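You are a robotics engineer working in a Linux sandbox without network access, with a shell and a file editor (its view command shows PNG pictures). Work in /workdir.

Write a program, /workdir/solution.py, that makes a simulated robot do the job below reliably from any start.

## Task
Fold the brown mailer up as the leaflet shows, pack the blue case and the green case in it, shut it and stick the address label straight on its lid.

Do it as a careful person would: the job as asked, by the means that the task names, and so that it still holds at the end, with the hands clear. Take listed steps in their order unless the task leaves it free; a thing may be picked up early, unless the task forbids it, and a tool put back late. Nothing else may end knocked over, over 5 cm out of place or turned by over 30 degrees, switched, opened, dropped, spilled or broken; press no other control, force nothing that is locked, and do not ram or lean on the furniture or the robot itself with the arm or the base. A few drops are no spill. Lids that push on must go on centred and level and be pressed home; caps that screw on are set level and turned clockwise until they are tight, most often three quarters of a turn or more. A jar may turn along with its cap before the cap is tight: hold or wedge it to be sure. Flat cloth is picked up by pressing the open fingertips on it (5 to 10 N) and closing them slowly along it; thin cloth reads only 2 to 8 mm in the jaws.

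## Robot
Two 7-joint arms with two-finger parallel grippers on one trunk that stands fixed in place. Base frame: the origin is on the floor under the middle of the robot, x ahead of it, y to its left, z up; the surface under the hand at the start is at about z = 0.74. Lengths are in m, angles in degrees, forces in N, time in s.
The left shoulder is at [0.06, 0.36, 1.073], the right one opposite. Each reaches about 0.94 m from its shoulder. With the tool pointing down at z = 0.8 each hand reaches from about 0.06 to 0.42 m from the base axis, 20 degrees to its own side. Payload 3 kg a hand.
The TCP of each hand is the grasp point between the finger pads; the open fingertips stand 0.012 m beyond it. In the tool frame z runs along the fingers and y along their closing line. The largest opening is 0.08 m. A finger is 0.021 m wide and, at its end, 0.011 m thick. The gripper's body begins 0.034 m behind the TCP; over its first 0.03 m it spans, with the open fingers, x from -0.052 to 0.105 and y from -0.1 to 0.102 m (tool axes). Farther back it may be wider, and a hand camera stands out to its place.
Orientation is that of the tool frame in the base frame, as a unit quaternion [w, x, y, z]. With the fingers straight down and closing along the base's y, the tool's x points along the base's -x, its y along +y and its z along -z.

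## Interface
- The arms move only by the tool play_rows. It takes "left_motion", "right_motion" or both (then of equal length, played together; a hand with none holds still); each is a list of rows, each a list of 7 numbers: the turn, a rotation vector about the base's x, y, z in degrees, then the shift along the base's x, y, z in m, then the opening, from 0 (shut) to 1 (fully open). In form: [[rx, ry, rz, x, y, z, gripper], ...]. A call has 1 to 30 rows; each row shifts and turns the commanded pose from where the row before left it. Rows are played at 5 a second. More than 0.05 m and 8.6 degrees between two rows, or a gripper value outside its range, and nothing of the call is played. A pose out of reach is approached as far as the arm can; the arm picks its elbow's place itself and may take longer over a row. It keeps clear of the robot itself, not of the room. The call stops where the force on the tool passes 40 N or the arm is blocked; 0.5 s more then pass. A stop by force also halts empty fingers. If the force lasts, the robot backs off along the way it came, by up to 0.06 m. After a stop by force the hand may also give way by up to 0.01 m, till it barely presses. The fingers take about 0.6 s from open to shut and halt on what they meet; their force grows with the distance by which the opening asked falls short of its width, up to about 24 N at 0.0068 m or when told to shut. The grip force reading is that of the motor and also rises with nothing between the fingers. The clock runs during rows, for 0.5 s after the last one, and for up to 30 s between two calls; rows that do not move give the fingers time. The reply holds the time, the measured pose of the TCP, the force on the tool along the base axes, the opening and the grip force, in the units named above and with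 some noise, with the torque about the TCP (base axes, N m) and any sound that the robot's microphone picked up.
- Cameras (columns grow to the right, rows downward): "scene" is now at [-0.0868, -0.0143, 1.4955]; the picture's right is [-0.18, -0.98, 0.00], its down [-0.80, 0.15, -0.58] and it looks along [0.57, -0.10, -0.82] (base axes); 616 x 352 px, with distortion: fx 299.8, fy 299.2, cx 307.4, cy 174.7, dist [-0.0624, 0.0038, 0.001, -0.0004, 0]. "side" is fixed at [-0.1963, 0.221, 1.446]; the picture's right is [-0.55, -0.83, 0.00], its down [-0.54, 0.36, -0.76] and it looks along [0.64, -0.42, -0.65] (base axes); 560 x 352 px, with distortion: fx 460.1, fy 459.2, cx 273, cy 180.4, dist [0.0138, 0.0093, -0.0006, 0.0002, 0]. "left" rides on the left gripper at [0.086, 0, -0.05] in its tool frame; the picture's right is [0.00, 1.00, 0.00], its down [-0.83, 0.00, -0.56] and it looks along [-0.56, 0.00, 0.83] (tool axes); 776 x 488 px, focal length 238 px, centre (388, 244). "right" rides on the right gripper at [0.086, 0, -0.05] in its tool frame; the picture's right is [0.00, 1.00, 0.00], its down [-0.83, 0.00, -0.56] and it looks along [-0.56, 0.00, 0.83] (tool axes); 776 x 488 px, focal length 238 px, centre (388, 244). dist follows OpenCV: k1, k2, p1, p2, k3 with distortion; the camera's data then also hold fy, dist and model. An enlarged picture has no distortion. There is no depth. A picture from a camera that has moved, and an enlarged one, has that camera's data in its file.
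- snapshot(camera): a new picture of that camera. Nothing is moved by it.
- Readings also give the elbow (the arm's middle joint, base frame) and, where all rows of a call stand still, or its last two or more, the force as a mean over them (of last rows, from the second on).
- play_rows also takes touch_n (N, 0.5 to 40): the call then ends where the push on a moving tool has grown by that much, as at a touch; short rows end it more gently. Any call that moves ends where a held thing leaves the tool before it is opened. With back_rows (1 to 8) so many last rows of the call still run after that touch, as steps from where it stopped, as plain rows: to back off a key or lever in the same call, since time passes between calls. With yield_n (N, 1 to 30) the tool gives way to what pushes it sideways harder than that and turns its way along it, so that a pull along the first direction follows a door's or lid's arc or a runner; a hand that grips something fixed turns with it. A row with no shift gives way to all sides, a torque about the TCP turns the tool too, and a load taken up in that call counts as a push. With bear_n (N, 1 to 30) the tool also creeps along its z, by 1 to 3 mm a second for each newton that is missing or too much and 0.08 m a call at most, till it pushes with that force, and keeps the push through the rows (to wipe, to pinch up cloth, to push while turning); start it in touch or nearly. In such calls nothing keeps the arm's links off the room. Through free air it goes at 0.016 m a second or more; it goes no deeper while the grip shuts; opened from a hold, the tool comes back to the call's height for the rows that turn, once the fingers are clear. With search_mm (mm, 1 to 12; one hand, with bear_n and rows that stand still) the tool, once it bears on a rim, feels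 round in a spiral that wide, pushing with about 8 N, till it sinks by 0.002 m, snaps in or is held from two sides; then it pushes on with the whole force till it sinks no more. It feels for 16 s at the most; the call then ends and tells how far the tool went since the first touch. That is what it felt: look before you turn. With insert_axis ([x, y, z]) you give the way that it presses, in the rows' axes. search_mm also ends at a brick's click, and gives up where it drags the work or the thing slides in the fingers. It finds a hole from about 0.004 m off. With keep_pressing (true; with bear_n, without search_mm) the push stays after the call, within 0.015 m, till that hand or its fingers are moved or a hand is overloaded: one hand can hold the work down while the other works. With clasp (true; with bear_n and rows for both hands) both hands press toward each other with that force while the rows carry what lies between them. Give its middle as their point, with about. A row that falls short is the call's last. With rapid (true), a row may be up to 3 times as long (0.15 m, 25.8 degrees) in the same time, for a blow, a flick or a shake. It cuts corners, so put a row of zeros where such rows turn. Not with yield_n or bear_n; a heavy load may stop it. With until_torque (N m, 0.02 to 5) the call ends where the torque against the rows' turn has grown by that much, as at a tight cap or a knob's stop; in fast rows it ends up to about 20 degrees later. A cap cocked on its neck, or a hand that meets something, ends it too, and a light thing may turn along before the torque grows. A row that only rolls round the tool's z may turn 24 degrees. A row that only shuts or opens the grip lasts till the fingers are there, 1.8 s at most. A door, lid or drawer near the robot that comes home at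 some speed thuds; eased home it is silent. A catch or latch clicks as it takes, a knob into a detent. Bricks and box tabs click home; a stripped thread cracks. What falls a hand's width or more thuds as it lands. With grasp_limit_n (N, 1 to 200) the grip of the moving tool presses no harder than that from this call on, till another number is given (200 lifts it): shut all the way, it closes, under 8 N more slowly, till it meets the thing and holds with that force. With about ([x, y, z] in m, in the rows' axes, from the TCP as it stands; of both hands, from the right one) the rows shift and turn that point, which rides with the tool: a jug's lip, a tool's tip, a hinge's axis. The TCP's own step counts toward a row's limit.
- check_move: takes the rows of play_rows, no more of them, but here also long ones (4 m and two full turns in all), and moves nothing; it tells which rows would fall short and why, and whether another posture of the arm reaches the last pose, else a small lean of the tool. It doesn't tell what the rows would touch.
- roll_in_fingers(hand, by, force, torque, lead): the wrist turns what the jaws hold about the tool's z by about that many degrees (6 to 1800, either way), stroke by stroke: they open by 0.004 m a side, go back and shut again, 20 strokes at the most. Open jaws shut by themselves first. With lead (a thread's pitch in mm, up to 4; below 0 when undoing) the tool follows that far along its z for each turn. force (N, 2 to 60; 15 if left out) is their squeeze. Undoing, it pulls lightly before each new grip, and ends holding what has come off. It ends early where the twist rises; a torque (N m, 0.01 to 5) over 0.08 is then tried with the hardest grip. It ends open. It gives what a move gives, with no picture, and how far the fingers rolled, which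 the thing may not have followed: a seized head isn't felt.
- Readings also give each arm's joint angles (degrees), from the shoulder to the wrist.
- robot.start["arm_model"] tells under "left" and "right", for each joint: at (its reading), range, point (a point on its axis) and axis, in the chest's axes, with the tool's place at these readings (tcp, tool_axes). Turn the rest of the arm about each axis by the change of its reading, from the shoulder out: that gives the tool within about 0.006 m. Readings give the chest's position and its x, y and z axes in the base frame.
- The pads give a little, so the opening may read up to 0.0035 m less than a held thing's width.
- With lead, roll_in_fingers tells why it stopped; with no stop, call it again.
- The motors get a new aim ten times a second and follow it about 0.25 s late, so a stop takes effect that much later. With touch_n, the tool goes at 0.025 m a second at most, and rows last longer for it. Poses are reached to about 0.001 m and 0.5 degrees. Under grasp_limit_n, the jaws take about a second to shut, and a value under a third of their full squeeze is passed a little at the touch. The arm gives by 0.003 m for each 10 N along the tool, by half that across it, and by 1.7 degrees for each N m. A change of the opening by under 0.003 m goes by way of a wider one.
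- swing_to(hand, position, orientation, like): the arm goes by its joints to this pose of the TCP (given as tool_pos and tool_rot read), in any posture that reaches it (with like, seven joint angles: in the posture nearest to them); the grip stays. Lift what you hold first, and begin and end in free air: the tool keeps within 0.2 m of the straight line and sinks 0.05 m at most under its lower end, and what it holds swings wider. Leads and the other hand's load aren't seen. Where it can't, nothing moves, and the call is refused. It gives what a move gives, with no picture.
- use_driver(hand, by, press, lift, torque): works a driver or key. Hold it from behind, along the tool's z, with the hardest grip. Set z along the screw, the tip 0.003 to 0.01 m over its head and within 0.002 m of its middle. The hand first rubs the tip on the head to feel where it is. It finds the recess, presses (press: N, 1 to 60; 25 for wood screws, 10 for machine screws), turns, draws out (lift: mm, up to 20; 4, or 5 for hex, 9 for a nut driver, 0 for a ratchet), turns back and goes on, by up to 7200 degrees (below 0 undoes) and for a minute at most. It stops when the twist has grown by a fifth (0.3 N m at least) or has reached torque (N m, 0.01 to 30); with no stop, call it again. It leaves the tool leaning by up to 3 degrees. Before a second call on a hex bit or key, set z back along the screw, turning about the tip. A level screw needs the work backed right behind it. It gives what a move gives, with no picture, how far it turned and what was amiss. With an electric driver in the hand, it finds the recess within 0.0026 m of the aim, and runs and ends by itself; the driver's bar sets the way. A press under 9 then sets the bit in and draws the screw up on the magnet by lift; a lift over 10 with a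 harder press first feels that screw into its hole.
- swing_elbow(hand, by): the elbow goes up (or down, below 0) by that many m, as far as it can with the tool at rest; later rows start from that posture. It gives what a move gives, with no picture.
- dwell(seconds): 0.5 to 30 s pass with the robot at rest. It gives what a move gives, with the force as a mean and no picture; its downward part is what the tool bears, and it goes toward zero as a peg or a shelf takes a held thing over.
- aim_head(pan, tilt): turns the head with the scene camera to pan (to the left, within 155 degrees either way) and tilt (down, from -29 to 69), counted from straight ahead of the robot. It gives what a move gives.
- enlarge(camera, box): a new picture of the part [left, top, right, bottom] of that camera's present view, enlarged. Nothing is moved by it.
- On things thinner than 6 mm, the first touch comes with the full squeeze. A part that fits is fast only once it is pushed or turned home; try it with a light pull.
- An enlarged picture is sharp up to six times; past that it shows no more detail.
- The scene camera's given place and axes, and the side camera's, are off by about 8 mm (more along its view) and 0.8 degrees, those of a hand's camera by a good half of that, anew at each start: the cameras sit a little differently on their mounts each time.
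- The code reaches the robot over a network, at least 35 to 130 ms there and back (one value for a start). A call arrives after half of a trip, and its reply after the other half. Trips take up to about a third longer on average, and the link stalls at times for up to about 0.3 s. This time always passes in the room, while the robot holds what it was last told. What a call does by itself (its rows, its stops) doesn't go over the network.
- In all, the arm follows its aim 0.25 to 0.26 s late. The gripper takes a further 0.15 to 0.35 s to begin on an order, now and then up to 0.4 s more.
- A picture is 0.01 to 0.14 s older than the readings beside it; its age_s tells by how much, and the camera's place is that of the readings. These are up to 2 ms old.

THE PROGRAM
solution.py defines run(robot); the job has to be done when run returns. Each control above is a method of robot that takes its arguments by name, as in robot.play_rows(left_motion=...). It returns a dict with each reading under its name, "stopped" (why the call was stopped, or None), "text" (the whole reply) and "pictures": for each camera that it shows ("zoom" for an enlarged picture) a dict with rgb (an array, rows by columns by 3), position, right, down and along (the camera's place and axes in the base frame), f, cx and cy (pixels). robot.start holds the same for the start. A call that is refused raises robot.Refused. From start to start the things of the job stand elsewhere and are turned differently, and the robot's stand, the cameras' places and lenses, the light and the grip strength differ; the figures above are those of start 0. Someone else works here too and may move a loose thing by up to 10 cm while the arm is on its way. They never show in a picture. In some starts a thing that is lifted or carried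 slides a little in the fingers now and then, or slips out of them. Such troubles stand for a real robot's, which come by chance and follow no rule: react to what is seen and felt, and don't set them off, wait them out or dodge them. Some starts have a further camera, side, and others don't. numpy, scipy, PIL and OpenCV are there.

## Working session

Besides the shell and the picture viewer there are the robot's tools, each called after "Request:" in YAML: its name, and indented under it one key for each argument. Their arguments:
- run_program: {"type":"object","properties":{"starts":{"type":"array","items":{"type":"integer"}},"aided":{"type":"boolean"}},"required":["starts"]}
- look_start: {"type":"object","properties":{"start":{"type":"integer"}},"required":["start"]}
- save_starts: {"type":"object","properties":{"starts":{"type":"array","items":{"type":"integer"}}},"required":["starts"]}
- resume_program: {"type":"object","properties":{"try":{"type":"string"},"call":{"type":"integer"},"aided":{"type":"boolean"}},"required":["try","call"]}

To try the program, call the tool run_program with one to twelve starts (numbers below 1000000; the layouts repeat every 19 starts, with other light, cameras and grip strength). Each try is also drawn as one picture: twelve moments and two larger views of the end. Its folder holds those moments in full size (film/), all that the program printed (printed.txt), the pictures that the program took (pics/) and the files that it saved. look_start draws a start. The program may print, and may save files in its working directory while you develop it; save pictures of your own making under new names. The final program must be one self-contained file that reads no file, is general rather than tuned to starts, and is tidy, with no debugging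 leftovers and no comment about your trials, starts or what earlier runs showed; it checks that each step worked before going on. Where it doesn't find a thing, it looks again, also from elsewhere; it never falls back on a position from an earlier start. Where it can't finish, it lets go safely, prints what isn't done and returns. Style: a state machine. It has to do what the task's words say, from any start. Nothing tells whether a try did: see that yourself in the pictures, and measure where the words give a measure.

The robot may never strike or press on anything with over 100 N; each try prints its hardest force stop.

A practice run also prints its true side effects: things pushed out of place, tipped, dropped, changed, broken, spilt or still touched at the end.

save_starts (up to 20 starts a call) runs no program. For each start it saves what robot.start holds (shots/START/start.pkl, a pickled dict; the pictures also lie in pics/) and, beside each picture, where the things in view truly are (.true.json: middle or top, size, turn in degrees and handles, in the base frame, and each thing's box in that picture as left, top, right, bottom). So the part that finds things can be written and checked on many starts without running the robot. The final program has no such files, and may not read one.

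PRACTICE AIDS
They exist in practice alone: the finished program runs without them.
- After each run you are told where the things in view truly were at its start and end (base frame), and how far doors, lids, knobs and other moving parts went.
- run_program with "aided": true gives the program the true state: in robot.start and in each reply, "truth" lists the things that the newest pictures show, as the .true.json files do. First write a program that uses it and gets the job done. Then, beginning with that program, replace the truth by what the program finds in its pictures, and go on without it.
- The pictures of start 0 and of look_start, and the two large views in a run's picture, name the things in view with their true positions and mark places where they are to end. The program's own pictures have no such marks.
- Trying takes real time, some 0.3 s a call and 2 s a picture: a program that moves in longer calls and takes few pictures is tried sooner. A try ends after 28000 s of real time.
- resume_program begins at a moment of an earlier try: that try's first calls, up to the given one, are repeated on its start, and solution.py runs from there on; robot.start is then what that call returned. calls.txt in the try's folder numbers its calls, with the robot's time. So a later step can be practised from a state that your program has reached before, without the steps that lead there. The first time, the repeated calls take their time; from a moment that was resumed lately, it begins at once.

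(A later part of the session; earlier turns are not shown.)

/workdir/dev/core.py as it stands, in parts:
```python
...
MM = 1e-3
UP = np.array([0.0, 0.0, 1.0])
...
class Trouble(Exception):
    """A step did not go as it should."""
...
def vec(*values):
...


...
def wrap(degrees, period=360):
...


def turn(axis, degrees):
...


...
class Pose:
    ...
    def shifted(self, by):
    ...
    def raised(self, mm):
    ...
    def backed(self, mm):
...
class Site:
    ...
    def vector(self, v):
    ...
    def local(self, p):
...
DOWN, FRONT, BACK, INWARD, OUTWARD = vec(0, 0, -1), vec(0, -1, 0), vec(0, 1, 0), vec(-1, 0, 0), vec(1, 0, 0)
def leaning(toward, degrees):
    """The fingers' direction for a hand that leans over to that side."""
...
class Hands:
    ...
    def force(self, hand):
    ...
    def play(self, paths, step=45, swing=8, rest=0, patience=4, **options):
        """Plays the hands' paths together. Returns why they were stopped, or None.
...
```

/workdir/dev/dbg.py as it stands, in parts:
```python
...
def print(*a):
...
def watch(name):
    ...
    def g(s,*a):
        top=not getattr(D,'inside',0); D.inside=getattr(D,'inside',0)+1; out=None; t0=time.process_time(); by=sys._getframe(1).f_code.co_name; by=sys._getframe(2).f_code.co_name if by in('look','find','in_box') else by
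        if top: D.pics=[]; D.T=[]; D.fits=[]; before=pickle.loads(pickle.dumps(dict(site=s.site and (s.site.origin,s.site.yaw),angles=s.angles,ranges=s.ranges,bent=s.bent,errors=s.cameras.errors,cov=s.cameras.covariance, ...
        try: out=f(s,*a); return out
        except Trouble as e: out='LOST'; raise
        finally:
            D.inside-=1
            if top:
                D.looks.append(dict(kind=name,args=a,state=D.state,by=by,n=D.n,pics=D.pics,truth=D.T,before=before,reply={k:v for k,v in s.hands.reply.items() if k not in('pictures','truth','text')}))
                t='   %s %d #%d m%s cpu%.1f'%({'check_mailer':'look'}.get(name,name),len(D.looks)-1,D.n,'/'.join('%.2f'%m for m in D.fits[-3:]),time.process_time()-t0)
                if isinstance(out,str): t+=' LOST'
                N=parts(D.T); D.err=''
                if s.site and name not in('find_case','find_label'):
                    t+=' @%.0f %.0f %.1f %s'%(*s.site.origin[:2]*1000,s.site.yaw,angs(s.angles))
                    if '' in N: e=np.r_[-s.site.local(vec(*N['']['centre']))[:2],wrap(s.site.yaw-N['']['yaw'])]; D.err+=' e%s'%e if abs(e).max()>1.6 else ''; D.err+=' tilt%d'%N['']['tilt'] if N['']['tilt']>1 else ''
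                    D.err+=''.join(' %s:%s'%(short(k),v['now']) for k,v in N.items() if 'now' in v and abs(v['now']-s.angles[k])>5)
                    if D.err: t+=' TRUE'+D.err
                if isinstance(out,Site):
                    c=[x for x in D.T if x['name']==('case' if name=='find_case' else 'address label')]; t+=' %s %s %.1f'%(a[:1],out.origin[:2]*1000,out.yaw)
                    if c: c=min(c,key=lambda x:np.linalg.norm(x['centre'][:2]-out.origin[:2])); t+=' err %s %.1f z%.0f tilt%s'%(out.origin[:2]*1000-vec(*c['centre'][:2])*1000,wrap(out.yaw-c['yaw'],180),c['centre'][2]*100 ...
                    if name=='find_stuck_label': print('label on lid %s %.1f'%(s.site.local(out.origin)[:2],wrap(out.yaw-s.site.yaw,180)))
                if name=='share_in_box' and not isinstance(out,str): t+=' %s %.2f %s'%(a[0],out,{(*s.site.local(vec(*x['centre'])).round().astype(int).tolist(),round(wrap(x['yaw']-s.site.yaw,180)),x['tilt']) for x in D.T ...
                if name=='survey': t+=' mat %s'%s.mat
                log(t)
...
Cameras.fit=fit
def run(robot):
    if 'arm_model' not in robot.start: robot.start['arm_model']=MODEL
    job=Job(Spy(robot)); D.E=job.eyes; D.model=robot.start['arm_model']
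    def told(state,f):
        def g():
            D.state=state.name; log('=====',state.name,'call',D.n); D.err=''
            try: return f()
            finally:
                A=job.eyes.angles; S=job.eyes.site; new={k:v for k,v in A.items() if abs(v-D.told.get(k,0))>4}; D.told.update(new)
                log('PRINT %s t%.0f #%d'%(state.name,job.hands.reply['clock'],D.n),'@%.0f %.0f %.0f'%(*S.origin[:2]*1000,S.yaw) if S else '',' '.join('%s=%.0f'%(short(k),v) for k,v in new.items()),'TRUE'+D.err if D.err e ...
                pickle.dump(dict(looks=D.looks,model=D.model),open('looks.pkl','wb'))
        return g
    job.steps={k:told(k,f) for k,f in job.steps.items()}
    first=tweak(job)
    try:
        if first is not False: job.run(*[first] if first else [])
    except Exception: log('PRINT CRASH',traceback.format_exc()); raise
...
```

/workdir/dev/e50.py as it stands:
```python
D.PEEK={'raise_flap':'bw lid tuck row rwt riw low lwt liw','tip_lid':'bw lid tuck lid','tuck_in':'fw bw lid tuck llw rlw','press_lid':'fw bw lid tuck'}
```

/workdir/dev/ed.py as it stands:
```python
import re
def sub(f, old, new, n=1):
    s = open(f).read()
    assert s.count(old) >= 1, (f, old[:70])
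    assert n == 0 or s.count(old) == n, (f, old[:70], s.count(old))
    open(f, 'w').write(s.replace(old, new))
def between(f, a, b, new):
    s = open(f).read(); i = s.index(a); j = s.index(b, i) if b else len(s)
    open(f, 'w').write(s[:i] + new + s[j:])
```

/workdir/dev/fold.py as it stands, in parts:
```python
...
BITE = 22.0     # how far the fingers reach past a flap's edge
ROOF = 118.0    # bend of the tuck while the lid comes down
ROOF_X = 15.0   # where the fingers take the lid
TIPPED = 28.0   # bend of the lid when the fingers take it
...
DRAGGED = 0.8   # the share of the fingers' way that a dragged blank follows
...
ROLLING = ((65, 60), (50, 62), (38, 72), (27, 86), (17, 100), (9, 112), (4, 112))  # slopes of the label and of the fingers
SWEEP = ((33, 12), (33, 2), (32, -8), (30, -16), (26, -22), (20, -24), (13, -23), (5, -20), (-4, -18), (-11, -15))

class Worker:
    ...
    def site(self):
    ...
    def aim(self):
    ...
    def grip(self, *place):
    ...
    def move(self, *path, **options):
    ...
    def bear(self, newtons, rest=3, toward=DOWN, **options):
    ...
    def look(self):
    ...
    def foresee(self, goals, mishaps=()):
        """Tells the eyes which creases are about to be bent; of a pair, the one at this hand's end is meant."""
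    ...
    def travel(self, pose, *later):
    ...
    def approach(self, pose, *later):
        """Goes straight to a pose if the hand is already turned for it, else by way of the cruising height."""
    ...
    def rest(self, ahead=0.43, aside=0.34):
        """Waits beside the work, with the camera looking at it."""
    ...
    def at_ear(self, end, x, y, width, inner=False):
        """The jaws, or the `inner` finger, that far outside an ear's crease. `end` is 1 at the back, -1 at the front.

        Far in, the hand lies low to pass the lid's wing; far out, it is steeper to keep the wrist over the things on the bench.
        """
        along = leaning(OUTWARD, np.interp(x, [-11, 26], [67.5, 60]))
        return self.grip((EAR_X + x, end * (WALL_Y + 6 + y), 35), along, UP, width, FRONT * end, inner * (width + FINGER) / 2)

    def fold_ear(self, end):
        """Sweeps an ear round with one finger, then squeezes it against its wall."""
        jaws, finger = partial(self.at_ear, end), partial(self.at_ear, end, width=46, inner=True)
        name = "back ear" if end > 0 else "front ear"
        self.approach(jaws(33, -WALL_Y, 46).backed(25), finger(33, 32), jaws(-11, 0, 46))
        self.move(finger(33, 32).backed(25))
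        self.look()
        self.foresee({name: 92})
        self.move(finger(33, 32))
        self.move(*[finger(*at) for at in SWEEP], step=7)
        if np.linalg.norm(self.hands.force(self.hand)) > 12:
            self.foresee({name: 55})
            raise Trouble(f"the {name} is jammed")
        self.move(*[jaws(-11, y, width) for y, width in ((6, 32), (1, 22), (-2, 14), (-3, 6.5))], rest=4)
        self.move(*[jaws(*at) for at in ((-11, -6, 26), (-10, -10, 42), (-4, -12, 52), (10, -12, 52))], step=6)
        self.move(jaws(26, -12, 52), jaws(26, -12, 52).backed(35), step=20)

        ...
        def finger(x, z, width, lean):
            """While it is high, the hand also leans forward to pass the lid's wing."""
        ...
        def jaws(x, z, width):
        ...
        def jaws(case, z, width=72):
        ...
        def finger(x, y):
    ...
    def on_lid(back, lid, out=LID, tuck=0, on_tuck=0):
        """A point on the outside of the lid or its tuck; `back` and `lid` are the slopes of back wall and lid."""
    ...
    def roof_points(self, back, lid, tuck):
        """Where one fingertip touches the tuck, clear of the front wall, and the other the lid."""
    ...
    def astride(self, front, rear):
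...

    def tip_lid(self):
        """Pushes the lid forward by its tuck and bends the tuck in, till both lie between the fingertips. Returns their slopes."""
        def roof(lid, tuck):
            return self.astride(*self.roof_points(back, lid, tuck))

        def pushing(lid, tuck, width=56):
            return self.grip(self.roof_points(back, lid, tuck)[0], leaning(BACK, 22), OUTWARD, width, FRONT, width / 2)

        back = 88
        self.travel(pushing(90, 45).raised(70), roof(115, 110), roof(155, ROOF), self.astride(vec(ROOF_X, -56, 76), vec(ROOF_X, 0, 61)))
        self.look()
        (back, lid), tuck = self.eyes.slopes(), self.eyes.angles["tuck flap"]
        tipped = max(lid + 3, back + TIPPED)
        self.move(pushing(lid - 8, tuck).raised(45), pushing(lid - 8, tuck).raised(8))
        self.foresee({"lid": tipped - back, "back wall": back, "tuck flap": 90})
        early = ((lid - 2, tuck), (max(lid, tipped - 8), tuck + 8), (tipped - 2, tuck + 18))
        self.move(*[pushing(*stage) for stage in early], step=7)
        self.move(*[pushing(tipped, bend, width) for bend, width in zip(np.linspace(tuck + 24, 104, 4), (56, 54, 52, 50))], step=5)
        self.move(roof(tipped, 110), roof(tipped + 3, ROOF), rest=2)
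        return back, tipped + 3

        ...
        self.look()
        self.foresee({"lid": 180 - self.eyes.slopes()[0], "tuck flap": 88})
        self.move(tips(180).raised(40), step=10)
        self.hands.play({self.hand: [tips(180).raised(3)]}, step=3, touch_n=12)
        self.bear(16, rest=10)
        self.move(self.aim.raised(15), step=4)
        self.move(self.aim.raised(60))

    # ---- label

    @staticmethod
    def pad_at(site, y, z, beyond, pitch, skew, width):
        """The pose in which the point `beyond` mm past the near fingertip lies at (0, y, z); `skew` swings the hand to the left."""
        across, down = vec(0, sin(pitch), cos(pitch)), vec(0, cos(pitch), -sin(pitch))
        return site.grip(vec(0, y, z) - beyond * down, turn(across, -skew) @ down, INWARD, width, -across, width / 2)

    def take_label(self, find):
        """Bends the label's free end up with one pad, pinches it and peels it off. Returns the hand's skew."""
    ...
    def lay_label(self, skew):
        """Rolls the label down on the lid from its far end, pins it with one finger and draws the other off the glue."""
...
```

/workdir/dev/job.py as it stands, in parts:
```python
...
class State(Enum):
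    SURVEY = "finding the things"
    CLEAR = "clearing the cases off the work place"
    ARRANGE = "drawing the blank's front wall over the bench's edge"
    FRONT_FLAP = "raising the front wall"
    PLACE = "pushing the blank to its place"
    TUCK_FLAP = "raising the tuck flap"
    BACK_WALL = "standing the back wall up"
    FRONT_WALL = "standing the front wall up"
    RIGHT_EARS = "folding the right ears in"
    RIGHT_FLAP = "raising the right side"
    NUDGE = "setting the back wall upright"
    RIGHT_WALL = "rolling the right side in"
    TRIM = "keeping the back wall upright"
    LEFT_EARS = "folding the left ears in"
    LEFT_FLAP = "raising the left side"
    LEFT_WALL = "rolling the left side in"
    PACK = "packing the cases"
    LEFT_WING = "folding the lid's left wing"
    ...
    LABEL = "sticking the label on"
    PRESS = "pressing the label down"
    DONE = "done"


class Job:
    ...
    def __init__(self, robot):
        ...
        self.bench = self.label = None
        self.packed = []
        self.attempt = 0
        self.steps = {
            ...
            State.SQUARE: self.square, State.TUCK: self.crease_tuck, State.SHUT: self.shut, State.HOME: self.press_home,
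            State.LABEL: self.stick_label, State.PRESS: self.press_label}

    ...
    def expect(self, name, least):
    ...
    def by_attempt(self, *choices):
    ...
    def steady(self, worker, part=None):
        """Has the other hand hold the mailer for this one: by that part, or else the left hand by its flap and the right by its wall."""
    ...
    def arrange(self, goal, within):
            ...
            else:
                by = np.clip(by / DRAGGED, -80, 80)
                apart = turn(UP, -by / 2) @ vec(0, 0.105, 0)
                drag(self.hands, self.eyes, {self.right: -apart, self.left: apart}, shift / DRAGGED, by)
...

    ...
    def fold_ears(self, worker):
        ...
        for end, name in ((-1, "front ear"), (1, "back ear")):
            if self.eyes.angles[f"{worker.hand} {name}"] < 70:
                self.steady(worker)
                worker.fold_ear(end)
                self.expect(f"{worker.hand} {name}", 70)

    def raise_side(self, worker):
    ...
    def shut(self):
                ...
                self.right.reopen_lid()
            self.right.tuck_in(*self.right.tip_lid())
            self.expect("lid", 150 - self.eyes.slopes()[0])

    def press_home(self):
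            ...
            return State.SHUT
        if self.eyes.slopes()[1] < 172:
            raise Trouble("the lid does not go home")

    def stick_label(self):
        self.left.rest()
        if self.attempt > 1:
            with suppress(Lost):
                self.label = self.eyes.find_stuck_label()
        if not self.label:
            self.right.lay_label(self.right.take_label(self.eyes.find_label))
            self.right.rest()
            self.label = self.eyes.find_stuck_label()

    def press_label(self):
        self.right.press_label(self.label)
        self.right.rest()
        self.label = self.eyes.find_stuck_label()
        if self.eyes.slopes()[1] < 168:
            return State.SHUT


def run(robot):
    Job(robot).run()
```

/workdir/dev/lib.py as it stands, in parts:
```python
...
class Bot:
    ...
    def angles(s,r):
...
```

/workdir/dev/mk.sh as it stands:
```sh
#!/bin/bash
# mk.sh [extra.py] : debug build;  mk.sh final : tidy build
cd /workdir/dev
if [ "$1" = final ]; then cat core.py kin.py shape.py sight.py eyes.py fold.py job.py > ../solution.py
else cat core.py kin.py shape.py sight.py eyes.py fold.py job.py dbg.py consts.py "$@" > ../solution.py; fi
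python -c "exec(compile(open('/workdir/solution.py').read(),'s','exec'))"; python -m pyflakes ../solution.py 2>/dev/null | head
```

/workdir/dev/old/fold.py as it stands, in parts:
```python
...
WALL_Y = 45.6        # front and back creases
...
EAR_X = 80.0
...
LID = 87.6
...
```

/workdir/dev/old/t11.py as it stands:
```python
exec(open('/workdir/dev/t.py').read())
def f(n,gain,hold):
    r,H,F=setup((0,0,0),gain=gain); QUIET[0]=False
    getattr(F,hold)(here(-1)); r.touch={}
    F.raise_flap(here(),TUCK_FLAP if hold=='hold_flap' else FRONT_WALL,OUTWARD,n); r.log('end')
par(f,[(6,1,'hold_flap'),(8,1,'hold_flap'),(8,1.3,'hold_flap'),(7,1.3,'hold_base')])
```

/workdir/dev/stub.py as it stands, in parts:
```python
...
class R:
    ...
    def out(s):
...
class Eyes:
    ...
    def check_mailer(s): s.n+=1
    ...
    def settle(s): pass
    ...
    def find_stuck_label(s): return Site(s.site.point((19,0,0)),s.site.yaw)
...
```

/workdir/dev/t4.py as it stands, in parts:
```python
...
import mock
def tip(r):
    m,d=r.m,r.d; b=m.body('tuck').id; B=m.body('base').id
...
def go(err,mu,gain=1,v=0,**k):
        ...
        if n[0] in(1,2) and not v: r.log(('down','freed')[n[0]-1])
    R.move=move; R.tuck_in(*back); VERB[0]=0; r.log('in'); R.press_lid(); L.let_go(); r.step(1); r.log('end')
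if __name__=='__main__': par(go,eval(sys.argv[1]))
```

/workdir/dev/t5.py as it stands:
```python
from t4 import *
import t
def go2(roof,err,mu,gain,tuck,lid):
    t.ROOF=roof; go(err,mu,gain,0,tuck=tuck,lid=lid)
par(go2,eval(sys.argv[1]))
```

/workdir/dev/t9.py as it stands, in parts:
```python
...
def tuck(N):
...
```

```bash
cd /workdir/dev; cat > /tmp/e.py <<'EOF'
from ed import *
f='fold.py'
sub(f,'ROOF = 118.0    # bend of the tuck while the lid comes down\n','')
sub(f,'SWEEP = ((33, 12), (33, 2), (32, -8), (30, -16), (26, -22), (20, -24), (13, -23), (5, -20), (-4, -18), (-11, -15))',
      'SWEEP = ((28, 12), (28, 2), (27, -8), (25, -15), (21, -20), (16, -22), (10, -21), (3, -19), (-4, -18), (-11, -15))  # of a finger round an ear')
sub(f,'''        along = leaning(OUTWARD, np.interp(x, [-11, 26], [67.5, 60]))
        return self.grip((EAR_X + x, end * (WALL_Y + 6 + y), 35), along, UP,''','''        along, z = leaning(OUTWARD, np.interp(x, [-11, 26], [67.5, 60])), np.interp(x, [-11, 26], [35, 29])
        return self.grip((EAR_X + x, end * (WALL_Y + 6 + y), z), along, UP,''')
sub(f,'''        self.approach(jaws(33, -WALL_Y, 46).backed(25), finger(33, 32), jaws(-11, 0, 46))
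        self.move(finger(33, 32).backed(25))
        self.look()
        self.foresee({name: 92})
        self.move(finger(33, 32))
        self.move(*[finger(*at) for at in SWEEP], step=7)
        if np.linalg.norm(self.hands.force(self.hand)) > 12:
            self.foresee({name: 55})
''','''        self.approach(jaws(28, -WALL_Y, 46).backed(30), finger(28, 32), jaws(-11, 0, 46))
        self.move(finger(28, 32).backed(30))
        self.look()
        self.foresee({name: 92})
        self.move(finger(28, 32))
        if self.hands.play({self.hand: [finger(*at) for at in SWEEP]}, step=7, touch_n=9):
            self.foresee({name: 40})
''')
between(f,'    def tip_lid(self):','    # ---- label','''    def tip_lid(self, bend):
        """Pushes the lid forward by its tuck and bends the tuck in, till both lie between the fingertips. Returns the slopes of wall and lid."""
        def roof(lid, tuck):
            return self.astride(*self.roof_points(back, lid, tuck))

        def pushing(lid, tuck, width=56):
            return self.grip(self.roof_points(back, lid, tuck)[0], leaning(BACK, 22), OUTWARD, width, FRONT, width / 2)

        back = 88
        self.travel(pushing(90, 45).raised(70), roof(115, 110), roof(155, bend), self.astride(vec(ROOF_X, -56, 76), vec(ROOF_X, 0, 61)))
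        self.look()
        (back, lid), tuck = self.eyes.slopes(), self.eyes.angles["tuck flap"]
        tipped = max(lid + 3, back + TIPPED)
        self.move(pushing(lid - 8, tuck).raised(45), pushing(lid - 8, tuck).raised(8))
        self.foresee({"lid": tipped - back, "back wall": back, "tuck flap": 90})
        early = ((lid - 2, tuck), (max(lid, tipped - 8), tuck + 8), (tipped - 2, tuck + 18))
        self.move(*[pushing(*stage) for stage in early], step=7)
        self.move(*[pushing(tipped, *stage) for stage in zip(np.linspace(tuck + 24, 100, 4), (56, 54, 52, 50))], step=5)
        self.move(roof(tipped, 105), roof(tipped + 3, bend), rest=2)
        return back, tipped + 3

    def tuck_in(self, bend):
        """Takes the lid down till the tuck, bent that far, is behind the front wall; the front finger then makes way for the other.

        The less the tuck is bent on its way, the harder it springs against the wall and the better it holds the lid.
        """
        def released(lid, front):
            return self.astride(vec(ROOF_X, *front), self.roof_points(back, lid, 90)[1])

        back, lid = self.tip_lid(bend)
        self.foresee({"lid": 180 - back}, {"tuck flap": -10})
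        slopes = np.linspace(lid, 164, 18)
        way = [self.roof_points(back, *stage) for stage in zip(slopes, np.interp(slopes, [150, 164], [bend, 104]))]
        self.move(*[self.astride(*points) for points in way], step=5, swing=3)
        self.move(*[released(*stage) for stage in zip(np.linspace(164, 169, 6), np.linspace(way[-1][0][1:], (-54, 74), 6))], step=4, swing=3)
        self.move(*[released(slope, (-54, 74)) for slope in (173, 177)], step=3, swing=3)
        self.bear(10, rest=8)
        self.move(self.aim.raised(15), step=4)
        self.move(self.aim.raised(60))

    def press_lid(self, x=ROOF_X):
        """Presses the lid home and draws it forward till the tuck bears on the front wall."""
        def tips(lid):
            return self.grip((x, *self.on_lid(self.eyes.slopes()[0], lid, LID - 26)[1:]), DOWN, OUTWARD, 0)

        self.travel(tips(self.eyes.slopes()[1]).raised(40), tips(180))
        self.look()
        self.foresee({"back wall": 90, "lid": 90, "tuck flap": 88})
        self.move(tips(180).raised(40), step=10)
        self.hands.play({self.hand: [tips(180).raised(3)]}, step=3, touch_n=12)
        self.bear(16, rest=10)
        backward = self.site.vector(BACK)
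        for _ in range(6):
            self.move(self.aim.shifted(-backward * 2 * MM), rest=2, bear_n=16, insert_axis=DOWN.tolist())
            if self.hands.force(self.hand) @ backward > 4:
                break
        self.move(self.aim.raised(15), step=4)
        self.move(self.aim.raised(60))

''')
f='job.py'
sub(f,'''    PRESS = "pressing the label down"
''','''    PRESS = "pressing the label down"
    SEAT = "making sure that the lid stays shut"
''')
sub(f,'State.PRESS: self.press_label}','State.PRESS: self.press_label, State.SEAT: self.seat_lid}')
sub(f,'''        self.packed = []
''','''        self.folded, self.packed = [], []
''')
sub(f,'''                by = np.clip(by / DRAGGED, -80, 80)
                apart = turn(UP, -by / 2) @ vec(0, 0.105, 0)''','''                most = self.by_attempt(70, 45, 30)
                by = np.clip(by / DRAGGED, -most, most)
                apart = turn(UP, -by / 2 - 10) @ vec(0, 0.105, 0)''')
sub(f,'''            if self.eyes.angles[f"{worker.hand} {name}"] < 70:
                self.steady(worker)
                worker.fold_ear(end)
                self.expect(f"{worker.hand} {name}", 70)
''','''            ear = f"{worker.hand} {name}"
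            if ear not in self.folded:
                self.steady(worker)
                worker.fold_ear(end)
                self.expect(ear, 70)
                self.eyes.settle()
                self.folded.append(ear)
''')
sub(f,'self.right.tuck_in(*self.right.tip_lid())','self.right.tuck_in(self.by_attempt(110, 117, 123))')
between(f,'    def stick_label(self):','def run(robot):','''    def stick_label(self):
        self.left.rest()
        if self.attempt > 1:
            with suppress(Lost):
                self.label, _ = self.eyes.find_stuck_label()
        if not self.label:
            self.right.lay_label(self.right.take_label(self.eyes.find_label))
            self.right.rest()
            self.label, _ = self.eyes.find_stuck_label()

    def press_label(self):
        self.right.press_label(self.label)

    def seat_lid(self):
        """Working on the lid loosens the tuck. The label's height shows whether the lid is down."""
        self.right.press_lid(-22)
        self.right.rest()
        self.eyes.check_mailer()
        if self.eyes.slopes()[1] < 150:
            return State.SHUT
        _, rise = self.eyes.find_stuck_label()
        if rise > 2:
            raise Trouble(f"the lid stands {rise:.0f} mm too high")


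''')
sub('dbg.py',"                if isinstance(out,Site):","                rise=0\n                if isinstance(out,tuple): out,rise=out; t+=' rise %.1f'%rise\n                if isinstance(out,Site):")
sub('dbg.py',"print('label on lid %s %.1f'%(s.site.local(out.origin)[:2],wrap(out.yaw-s.site.yaw,180)))","print('label %s %.1f rise %.1f'%(s.site.local(out.origin)[:2],wrap(out.yaw-s.site.yaw,180),rise))")
EOF
PYTHONPATH=. python /tmp/e.py; grep -n "find_stuck_label" stub.py; sed -n 1,100p stub.py
```

```text
71:    def find_stuck_label(s): return Site(s.site.point((19,0,0)),s.site.yaw)
72:    label_place=find_stuck_label
"""kinematic dry run of the whole job: python stub.py layouts"""
import pickle,sys,io,contextlib,multiprocessing as mp,traceback
from lay import things
from obst import boxes,clearance,ROD
for f in('core.py','kin.py','shape.py','fold.py','job.py','consts.py'): exec(compile(open('/workdir/dev/'+f).read(),f,'exec'))
def caller():
    fr=sys._getframe(2); out=[]
    while fr: out.append(fr.f_code.co_name); fr=fr.f_back
    return out
class R:
    class Refused(Exception): pass
    def __init__(s,k):
        s.start=st=dict(pickle.load(open(f'/workdir/shots/{k}/start.pkl','rb'))); st['arm_model']=MODEL; s.s=dict(st,text='',stopped=None); s.A={h:Arm(h,MODEL[h],st) for h in HANDS}; s.notes={}; s.t=0
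        s.q={h:np.radians(st[h+'_joint angles']) for h in HANDS}; s.P={h:s.A[h].chain(s.q[h])[0] for h in HANDS}; s.w={h:.08 for h in HANDS}; s.wall=LAYOUTS[k][1]-.015; s.A['right'].wall=s.wall; s.B=boxes(k,LAYOUTS[k][1],LAYOUTS[k][0]); s.out()
    def out(s):
        for h in HANDS:
            q=Rotation.from_matrix(s.P[h].R).as_quat(); s.s.update({h+'_tool_pos':s.P[h].p,h+'_tool_rot':[q[3],*q[:3]],h+'_gripper_width':s.w[h],h+'_joint angles':np.degrees(s.q[h]),h+'_force':[0,0,24*(getattr(s,'keep',0)==h)]})
        return dict(s.s)
    def note(s,what,v,h):
        c=caller(); n=[x for x in c if x in vars(Worker) and x not in('move','bear','land','carry','travel','approach','fly_over') or x=='drag']; k=(G.state[:8],h[0],n[0] if n else '',what)
        if V and k not in s.notes and what!='q4':
            fr=sys._getframe(1); ls=[]
            while fr: ls+=['%s:%d'%(fr.f_code.co_name,fr.f_lineno)]*(fr.f_code.co_filename=='fold.py' and fr.f_code.co_name!='move'); fr=fr.f_back
            G.v.append('     ! %s %s %s q%s p%s'%(k,round(v),ls[:3],np.degrees(s.q[h]).round().astype(int),(s.P[h].p*1000).round().astype(int)))
        s.notes[k]=min(s.notes.get(k,999),v)
    def check(s,h):
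        o=HANDS[h=='left']; g=s.A[h].gap(s.q[h],s.A[o],s.q[o]); w=s.A[h].wall_gap(s.q[h]); q4=np.degrees(s.q[h][3])
        if g<15: s.note('gap',g,h)
        for n,(v,i) in clearance(s.B,s.A[h].balls(s.q[h]),s.A[h].radii).items():
            if v<(30 if n=='pin' else 18) and not(n=='label feeder' and G.state=='LABEL' and i//7>6): s.note(n.split()[-1]+'/'+ROD[i//7],v,h)
        if w<3: s.note('wall',w,h)
        if q4>166: s.note('q4',-q4,h)
    def play_rows(s,**k):
        c=caller(); s.s['text']='click' if 'latch_side' in c else ''
        for h in HANDS:
            rows=k.get(h+'_motion',[]); assert len(rows)<=30
            if rows: s.t+=(.2*len(rows)+.6)/(1+('left_motion' in k and 'right_motion' in k))
            if rows and getattr(s,'keep',0)==h: s.keep=0
            if rows and k.get('keep_pressing'): s.keep=h
            for r in rows:
                assert np.linalg.norm(r[:3])<=8.6 and np.linalg.norm(r[3:6])<=0.05 and 0<=r[6]<=1,r
                s.P[h]=Pose(s.P[h].p+r[3:6],Rotation.from_rotvec(r[:3],degrees=True).as_matrix()@s.P[h].R,0); s.w[h]=max(r[6]*.08,.051 if {'take_case','carry'}&set(c) else .002)
                q=s.A[h].follow(s.q[h],[s.P[h]])
                if q is None: s.note('REACH',0,h)
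                else: s.q[h]=q[-1]
                s.check(h)
        return s.out()
    def swing_to(s,hand,position,orientation,like):
        s.t+=3; a=s.q[hand]
        if G.state.startswith(V): G.v.append('   %s %s swing %s'%(G.state,hand,np.degrees(np.radians(like)).round().astype(int)))
        for q in np.linspace(a,np.radians(like),10): s.q[hand]=q; s.check(hand)
        if abs(a-s.q[hand])[:6].max()>np.radians(130): s.note('bigswing',-np.degrees(abs(a-s.q[hand]).max()),hand)
        s.P[hand]=Pose(vec(*position),Rotation.from_quat([*orientation[1:],orientation[0]]).as_matrix(),0); return s.out()
class G: state=''
V=tuple(sys.argv[2].split(',')) if len(sys.argv)>2 else ()
class Eyes:
    def __init__(s,r,h):
        T=things(G.k); g=lambda n:[Site(vec(*t['c'][:2],TABLE),t['yaw']) for t in T if t['name']==n]
        s.site=g('brown mailer')[0]; s.cases=dict(zip(CASES,g('case'))); s.label=g('address label')[0]; G.E=s; s.n=0; s.mat=vec(*LAYOUTS[G.k][:2])*1000
        s.angles={p:0. for p in ['front wall','back wall','lid','tuck flap']+[h+' '+p for h in HANDS for p in('front ear','back ear','outer wall','wall top','inner wall','lid wing')]}
    def check_mailer(s): s.n+=1
    def foresee(s,g,m=()): s.angles.update(g)
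    def foresee_move(s,about,shift,by):
        o=about+shift*.93+turn(UP,by*.93)@(s.site.origin-about); s.site=Site(vec(*o[:2],TABLE),s.site.yaw+by*.93)
    def settle(s): pass
    def slopes(s): return s.angles['back wall'],s.angles['back wall']+s.angles['lid']
    def survey(s): pass
    def find_case(s,c): G.c=c; return s.cases[c]
    def share_in_box(s,c): return 1
    def find_label(s): return s.label
    def find_stuck_label(s): return Site(s.site.point((19,0,0)),s.site.yaw)
    label_place=find_stuck_label
_draw=Worker.draw
def draw(s,goal): _draw(s,goal); G.E.site=Site(goal.origin+vec(*DXY,0),goal.yaw+DYAW)
Worker.draw=draw
import os; DYAW=float(os.environ.get('DYAW',0)); DXY=eval(os.environ.get('DXY','0,0'))
_park=Worker.park_case
def park(s,place,o): _park(s,place,o); G.E.cases[G.c]=place
Worker.park_case=park
_sw=Hands.swing
def sw(s,hand,*path):
    try: return _sw(s,hand,*path)
    except Trouble:
        a=s.arms[hand]; o=HANDS[hand=='left']; P=a.postures(list(path)); G.v.append('   NOWAY %s %s now %s'%(hand,[p.p.round(3) for p in path],np.degrees(s.joints(hand)).round())+''.join('\n      %.1f %s gap %.0f wall %.0f'%(c,np.degrees(q).round(),a.gap(q,s.arms[o],s.joints(o)),a.wall_gap(q)) for c,q in P[:3])); raise KeyboardInterrupt
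Hands.swing=sw
def one(k):
    G.k=k; G.v=[]; r=R(k); o=io.StringIO()
    with contextlib.redirect_stdout(o):
        try:
            job=Job(r)
            def told(st,f):
                def g(): G.state=st.name; return f()
                return g
            job.steps={k:told(k,f) for k,f in job.steps.items()}; job.run()
        except KeyboardInterrupt: print('NOWAY',G.state,G.v[-1])
        except Exception: traceback.print_exc(file=o)
    if V: return '\n'.join([str(k)]+G.v)
    return '%d t%.0f looks %d %s  %s'%(k,r.t,G.E.n,o.getvalue().strip()[:600].replace('The mailer is folded, packed, shut and labelled.','ok'),'; '.join('%s %.0f'%(' '.join(a),abs(v) if a[3] in('q4','bigswing') else v) for a,v in r.notes.items()))
with mp.Pool(2) as p:
    for s in p.imap(one,eval(sys.argv[1])): print(s,flush=True)
```

```bash
cd /workdir/dev; sed -i 's/def find_stuck_label(s): return Site(s.site.point((19,0,0)),s.site.yaw)/def find_stuck_label(s): return s.label_place(),0/; s/    label_place=find_stuck_label/    def label_place(s): return Site(s.site.point((19,0,0)),s.site.yaw)/' stub.py
grep -h "PRINT HOME\|does not go home" /workdir/data/068/*/log.txt | head -20
sed -i 's/back=R.tip_lid(); r.log(.tipped.); $/pass/; s/R.tuck_in(\*back)/R.tuck_in(BEND[0])/; s/^def tip(r):/BEND=[110]\ndef tip(r):/; s/if n\[0\] in(1,2) and not v: r.log((.down.,.freed.)\[n\[0\]-1\])/if n[0] in(8,9,10) and not v: r.log(("tipped","down","freed")[n[0]-8])/' t4.py; sed -i 's/t.ROOF=roof/BEND[0]=roof/' t5.py
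timeout 550 python t11.py "[(0,0,1),(0,0,-1),(0,2,1),(0,-2,1),(0,3,-1),(0,-3,-1),(0,4,1),(0,-4,1)]"
```

```text
PRINT HOME t1003 #709 @475 -90 -87 lid=87 TRUE lid:93.8
PRINT HOME t964 #733 @481 -58 -88 lid=88 
PRINT HOME t1065 #798 @470 -54 -84 lid=87 
PRINT HOME t878 #678 @487 -97 -86 lid=88 
PRINT HOME t1115 #839 @487 -108 -85 lid=89 
PRINT HOME t977 #768 @536 -101 -88 lid=88 TRUE rwt:93.7
PRINT HOME t932 #716 @486 -111 -90 lid=88 TRUE lfe:89.4
PRINT HOME t911 #671 @496 -58 -84 lid=88 TRUE lfe:89.3
PRINT HOME t1050 #805 @470 -36 -86 lid=89 TRUE lid:94.3
(0, 0, 1)
rbe=86(152) bw=79(90) Rfin-rbe:5 Rpad-rbe:9 Rpad-bw:12
(0, 0, -1)
rfe=86(152) fw=79(89) Rfin-rfe:5 Rpad-rfe:7 Rpad-fw:9
(0, 2, 1)
rbe=83(147) bw=79(89) Rfin-rbe:4 Rpad-rbe:7 Rpad-bw:11
(0, -2, 1)
rbe=93(162) bw=73(92) Rfin-rbe:5 Rpad-rbe:14 Rblo-rwt:8 Rpad-bw:10
(0, 3, -1)
rfe=81(145) fw=79(88) Rfin-rfe:4 Rpad-rfe:7 Rpad-fw:10
(0, -3, -1)
rfe=96(168) fw=74(91) Rfin-rfe:6 Rpad-rfe:13 Rblo-rwt:8 Rpad-fw:7 Rblo-row:2
(0, 4, 1)
rbe=79(142) bw=79(87) Rfin-rbe:5 Rpad-bw:11 Rpad-rbe:9
(0, -4, 1)
TROUBLE the back ear is jammed rbe=115(129) bw=88(93) Rfin-rbe:7 Rpad-rbe:5
```

```bash
cd /workdir/dev; timeout 560 python t5.py "[(118,(0,0,0),.85,1,52,-5),(110,(0,0,0),.85,1,52,-5),(110,(0,2,0),.85,1,52,-5),(110,(0,-2,0),.85,1,52,-5)]"; grep -n "touch_n" mock.py | head
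```

```text
(118, (0, 0, 0), 0.85, 1, 52, -5)
tipped         fw87 bw88 slope176 tuck89 tip[-43.  15.] box 1 -0 yaw1 tilt0 Lfin-lwt:7 Rfin-tuck:2 Rpad-tuck:6 Rpad-lid:6 Rfin-lid:6
down           fw87 bw88 slope184 tuck83 tip[-43.   3.] box 1 -0 yaw1 tilt0 Rfin-lid:5 Lfin-lwt:6
freed          fw87 bw88 slope182 tuck85 tip[-43.   6.] box 1 -0 yaw1 tilt0 Rfin-lid:5 Lfin-lwt:6
in             fw87 bw88 slope182 tuck85 tip[-43.   6.] box 1 -0 yaw1 tilt0 Lfin-lwt:6
end            fw87 bw90 slope184 tuck85 tip[-43.   3.] box 1 -0 yaw1 tilt0 Lfin-lwt:6 Rfin-lid:8
(110, (0, 0, 0), 0.85, 1, 52, -5)
tipped         fw87 bw87 slope176 tuck89 tip[-43.  15.] box 1 -0 yaw0 tilt0 Lfin-lwt:6 Rfin-tuck:2 Rpad-tuck:6 Rpad-lid:5 Rfin-lid:6
down           fw87 bw87 slope184 tuck82 tip[-43.   3.] box 1 -0 yaw0 tilt0 Rfin-lid:5 Lfin-lwt:6
freed          fw87 bw87 slope182 tuck84 tip[-43.   5.] box 1 -0 yaw0 tilt0 Rfin-lid:5 Lfin-lwt:6
in             fw87 bw87 slope182 tuck84 tip[-43.   5.] box 1 -0 yaw0 tilt0 Lfin-lwt:6
end            fw87 bw90 slope184 tuck85 tip[-43.   3.] box 0 -0 yaw0 tilt0 Lfin-lwt:6 Rfin-lid:9
(110, (0, 2, 0), 0.85, 1, 52, -5)
tipped         fw87 bw87 slope176 tuck89 tip[-43.  15.] box 1 -0 yaw1 tilt0 Lfin-lwt:7 Rfin-tuck:2 Rpad-tuck:7 Rpad-lid:6 Rfin-lid:7
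down           fw87 bw87 slope184 tuck82 tip[-43.   3.] box 1 -0 yaw1 tilt0 Rfin-lid:5 Lfin-lwt:6
freed          fw87 bw87 slope183 tuck83 tip[-43.   5.] box 1 -0 yaw1 tilt0 Rfin-lid:5 Lfin-lwt:6
in             fw87 bw87 slope183 tuck83 tip[-43.   5.] box 1 -0 yaw1 tilt0 Lfin-lwt:6
end            fw87 bw90 slope184 tuck85 tip[-43.   3.] box 1 -0 yaw0 tilt0 Lfin-lwt:6 Rfin-lid:8
(110, (0, -2, 0), 0.85, 1, 52, -5)
TROUBLE the right hand was stopped: force
x              fw85 bw86 slope150 tuck61 tip[-70.  77.] box 0 -0 yaw0 tilt0 Lfin-lwt:8 Rfin-tuck:1 Rpad-tuck:13 Rpad-lid:17 Rfin-lid:19
126:    def play_rows(s,left_motion=None,right_motion=None,touch_n=None,bear_n=None,keep_pressing=False,grasp_limit_n=None,rapid=False,insert_axis=None):
134:            T=max(.2,max(np.linalg.norm(v[i,3:6]) for v in rows.values())/.025) if touch_n else .2
142:                    if touch_n and np.linalg.norm(H['F']-F0[h])>touch_n: stop='touch'
```

```bash
cd /workdir/dev; sed -i 's/step=7, touch_n=9)/step=7, touch_n=12)/' fold.py; sed -i 's/if self.eyes.slopes()\[1\] < 172:/if self.eyes.slopes()[1] < 168:/' job.py
echo "D.PEEK={'tip_lid':'bw lid tuck','tuck_in':'fw bw lid tuck','press_lid':'fw bw lid tuck'}" > e50.py; ./mk.sh e50.py; DYAW=-3 timeout 570 python stub.py "[9,15,4,6,0,14]"
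```

```text
9 t871 looks 70 ok  CLEAR l park_case leaflet/body -23; CLEAR l park_case leaflet/cam -20; CLEAR l park_case leaflet/l7 -17; CLEAR l rise leaflet/body -9; ARRANGE r drag q4 169; FRONT_FL r rise q4 166; TUCK_FLA l raise_flap leaflet/body 0; TUCK_FLA l seat_pad leaflet/body 0; BACK_WAL l hold pin/cam 20; BACK_WAL r pinch_tuck leaflet/body 10; BACK_WAL r draw_back_wall q4 170; FRONT_WA l let_go pin/cam 20; FRONT_WA l rise pin/cam 25; RIGHT_EA r fold_ear leaflet/body -7; RIGHT_EA r fold_ear feeder/l6 14; LEFT_EAR l fold_ear leaflet/body -24; PACK l take_case leaflet/body -10; PACK l pack_case leaflet/body -27; PACK l take_case leaflet/cam -20; PACK l take_case leaflet/l7 -17; PACK l pack_case leaflet/cam -15; LEFT_WIN l fold_wing leaflet/body -5; LABEL r lay_label bigswing 280
15 t888 looks 72 ok  CLEAR l park_case leaflet/body -36; CLEAR l rise leaflet/body -4; TUCK_FLA l seat_pad leaflet/body 13; TUCK_FLA l raise_flap leaflet/body 13; BACK_WAL r draw_back_wall q4 169; RIGHT_EA r rise q4 166; PACK l take_case leaflet/body -10; PACK l pack_case leaflet/body -10; TUCK l hold pin/l7 29; LABEL r lay_label bigswing 134
4 t848 looks 68 ok  CLEAR l park_case leaflet/body -37; CLEAR l park_case leaflet/l7 -33; CLEAR l park_case leaflet/l6 -25; CLEAR l park_case leaflet/cam -17; CLEAR l rise leaflet/body -10; ARRANGE l rise leaflet/body -5; ARRANGE r drag q4 168; FRONT_FL r hold q4 167; PLACE r rise q4 167; TUCK_FLA l raise_flap leaflet/body -37; TUCK_FLA l raise_flap gap 4; TUCK_FLA l seat_pad gap 10; TUCK_FLA l seat_pad leaflet/body -30; BACK_WAL r let_go gap 7; BACK_WAL l rise leaflet/body 12; BACK_WAL l hold q4 167; BACK_WAL l hold pin/cam 25; BACK_WAL r pinch_tuck leaflet/body -36; BACK_WAL r pinch leaflet/body -5; BACK_WAL r draw_back_wall leaflet/body 1; BACK_WAL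 r crease_wall leaflet/cam 4; FRONT_WA l let_go pin/cam 25; FRONT_WA l rise pin/cam 30; FRONT_WA l rise q4 167; FRONT_WA l draw q4 167; RIGHT_EA r fold_ear leaflet/body -35; RIGHT_EA r fold_ear feeder/l6 9; NUDGE r nudge_back_wall leaflet/cam 3; LEFT_EAR l fold_ear leaflet/body -37; PACK l take_case leaflet/body -10; PACK l take_case leaflet/cam -17; PACK l take_case leaflet/l7 -20; PACK l take_case leaflet/l6 -25; PACK l pack_case leaflet/l7 -20; PACK l pack_case leaflet/body -36; LEFT_WIN l fold_wing leaflet/body -37; RIGHT_WI r fold_wing leaflet/body -16; LABEL r lay_label bigswing 288
6 t820 looks 66 ok  CLEAR l take_case pin/cam 25; CLEAR l park_case pin/cam 22; TUCK l hold pin/l7 16; LABEL l let_go pin/l7 18
0 t869 looks 70 ok  CLEAR l park_case leaflet/body -31; CLEAR l park_case leaflet/cam -20; CLEAR l park_case leaflet/l7 -17; CLEAR l rise leaflet/body -9; TUCK_FLA l raise_flap leaflet/body 0; TUCK_FLA l seat_pad leaflet/body 0; BACK_WAL l hold q4 167; BACK_WAL l hold pin/cam 19; BACK_WAL r pinch_tuck leaflet/body 10; FRONT_WA l let_go pin/cam 19; FRONT_WA l rise pin/cam 25; FRONT_WA l rise q4 167; RIGHT_EA r fold_ear leaflet/body -7; RIGHT_WA r roll_side feeder/body 17; LEFT_EAR l fold_ear leaflet/body -24; PACK l take_case leaflet/body -10; PACK l pack_case leaflet/body -27; PACK l take_case leaflet/cam -20; PACK l take_case leaflet/l7 -17; PACK l pack_case leaflet/cam -15; LEFT_WIN l fold_wing leaflet/body -5
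14 t849 looks 68 ok  SURVEY r rise wall -3; SURVEY r rest wall -3; CLEAR l park_case leaflet/body -36; CLEAR l park_case leaflet/cam -21; CLEAR l rise leaflet/body -10; TUCK_FLA l raise_flap leaflet/body 1; TUCK_FLA l seat_pad leaflet/body 1; BACK_WAL l hold q4 166; BACK_WAL l hold pin/cam 20; BACK_WAL r pinch_tuck leaflet/body 10; FRONT_WA l let_go pin/cam 19; FRONT_WA l rise pin/cam 25; FRONT_WA l rise q4 166; RIGHT_EA r fold_ear leaflet/body -0; LEFT_EAR l fold_ear leaflet/body -17; PACK l take_case leaflet/body -10; PACK l pack_case leaflet/body -26; PACK l take_case leaflet/cam -21; LEFT_WIN l fold_wing leaflet/body 2; LABEL r lay_label bigswing 136
```

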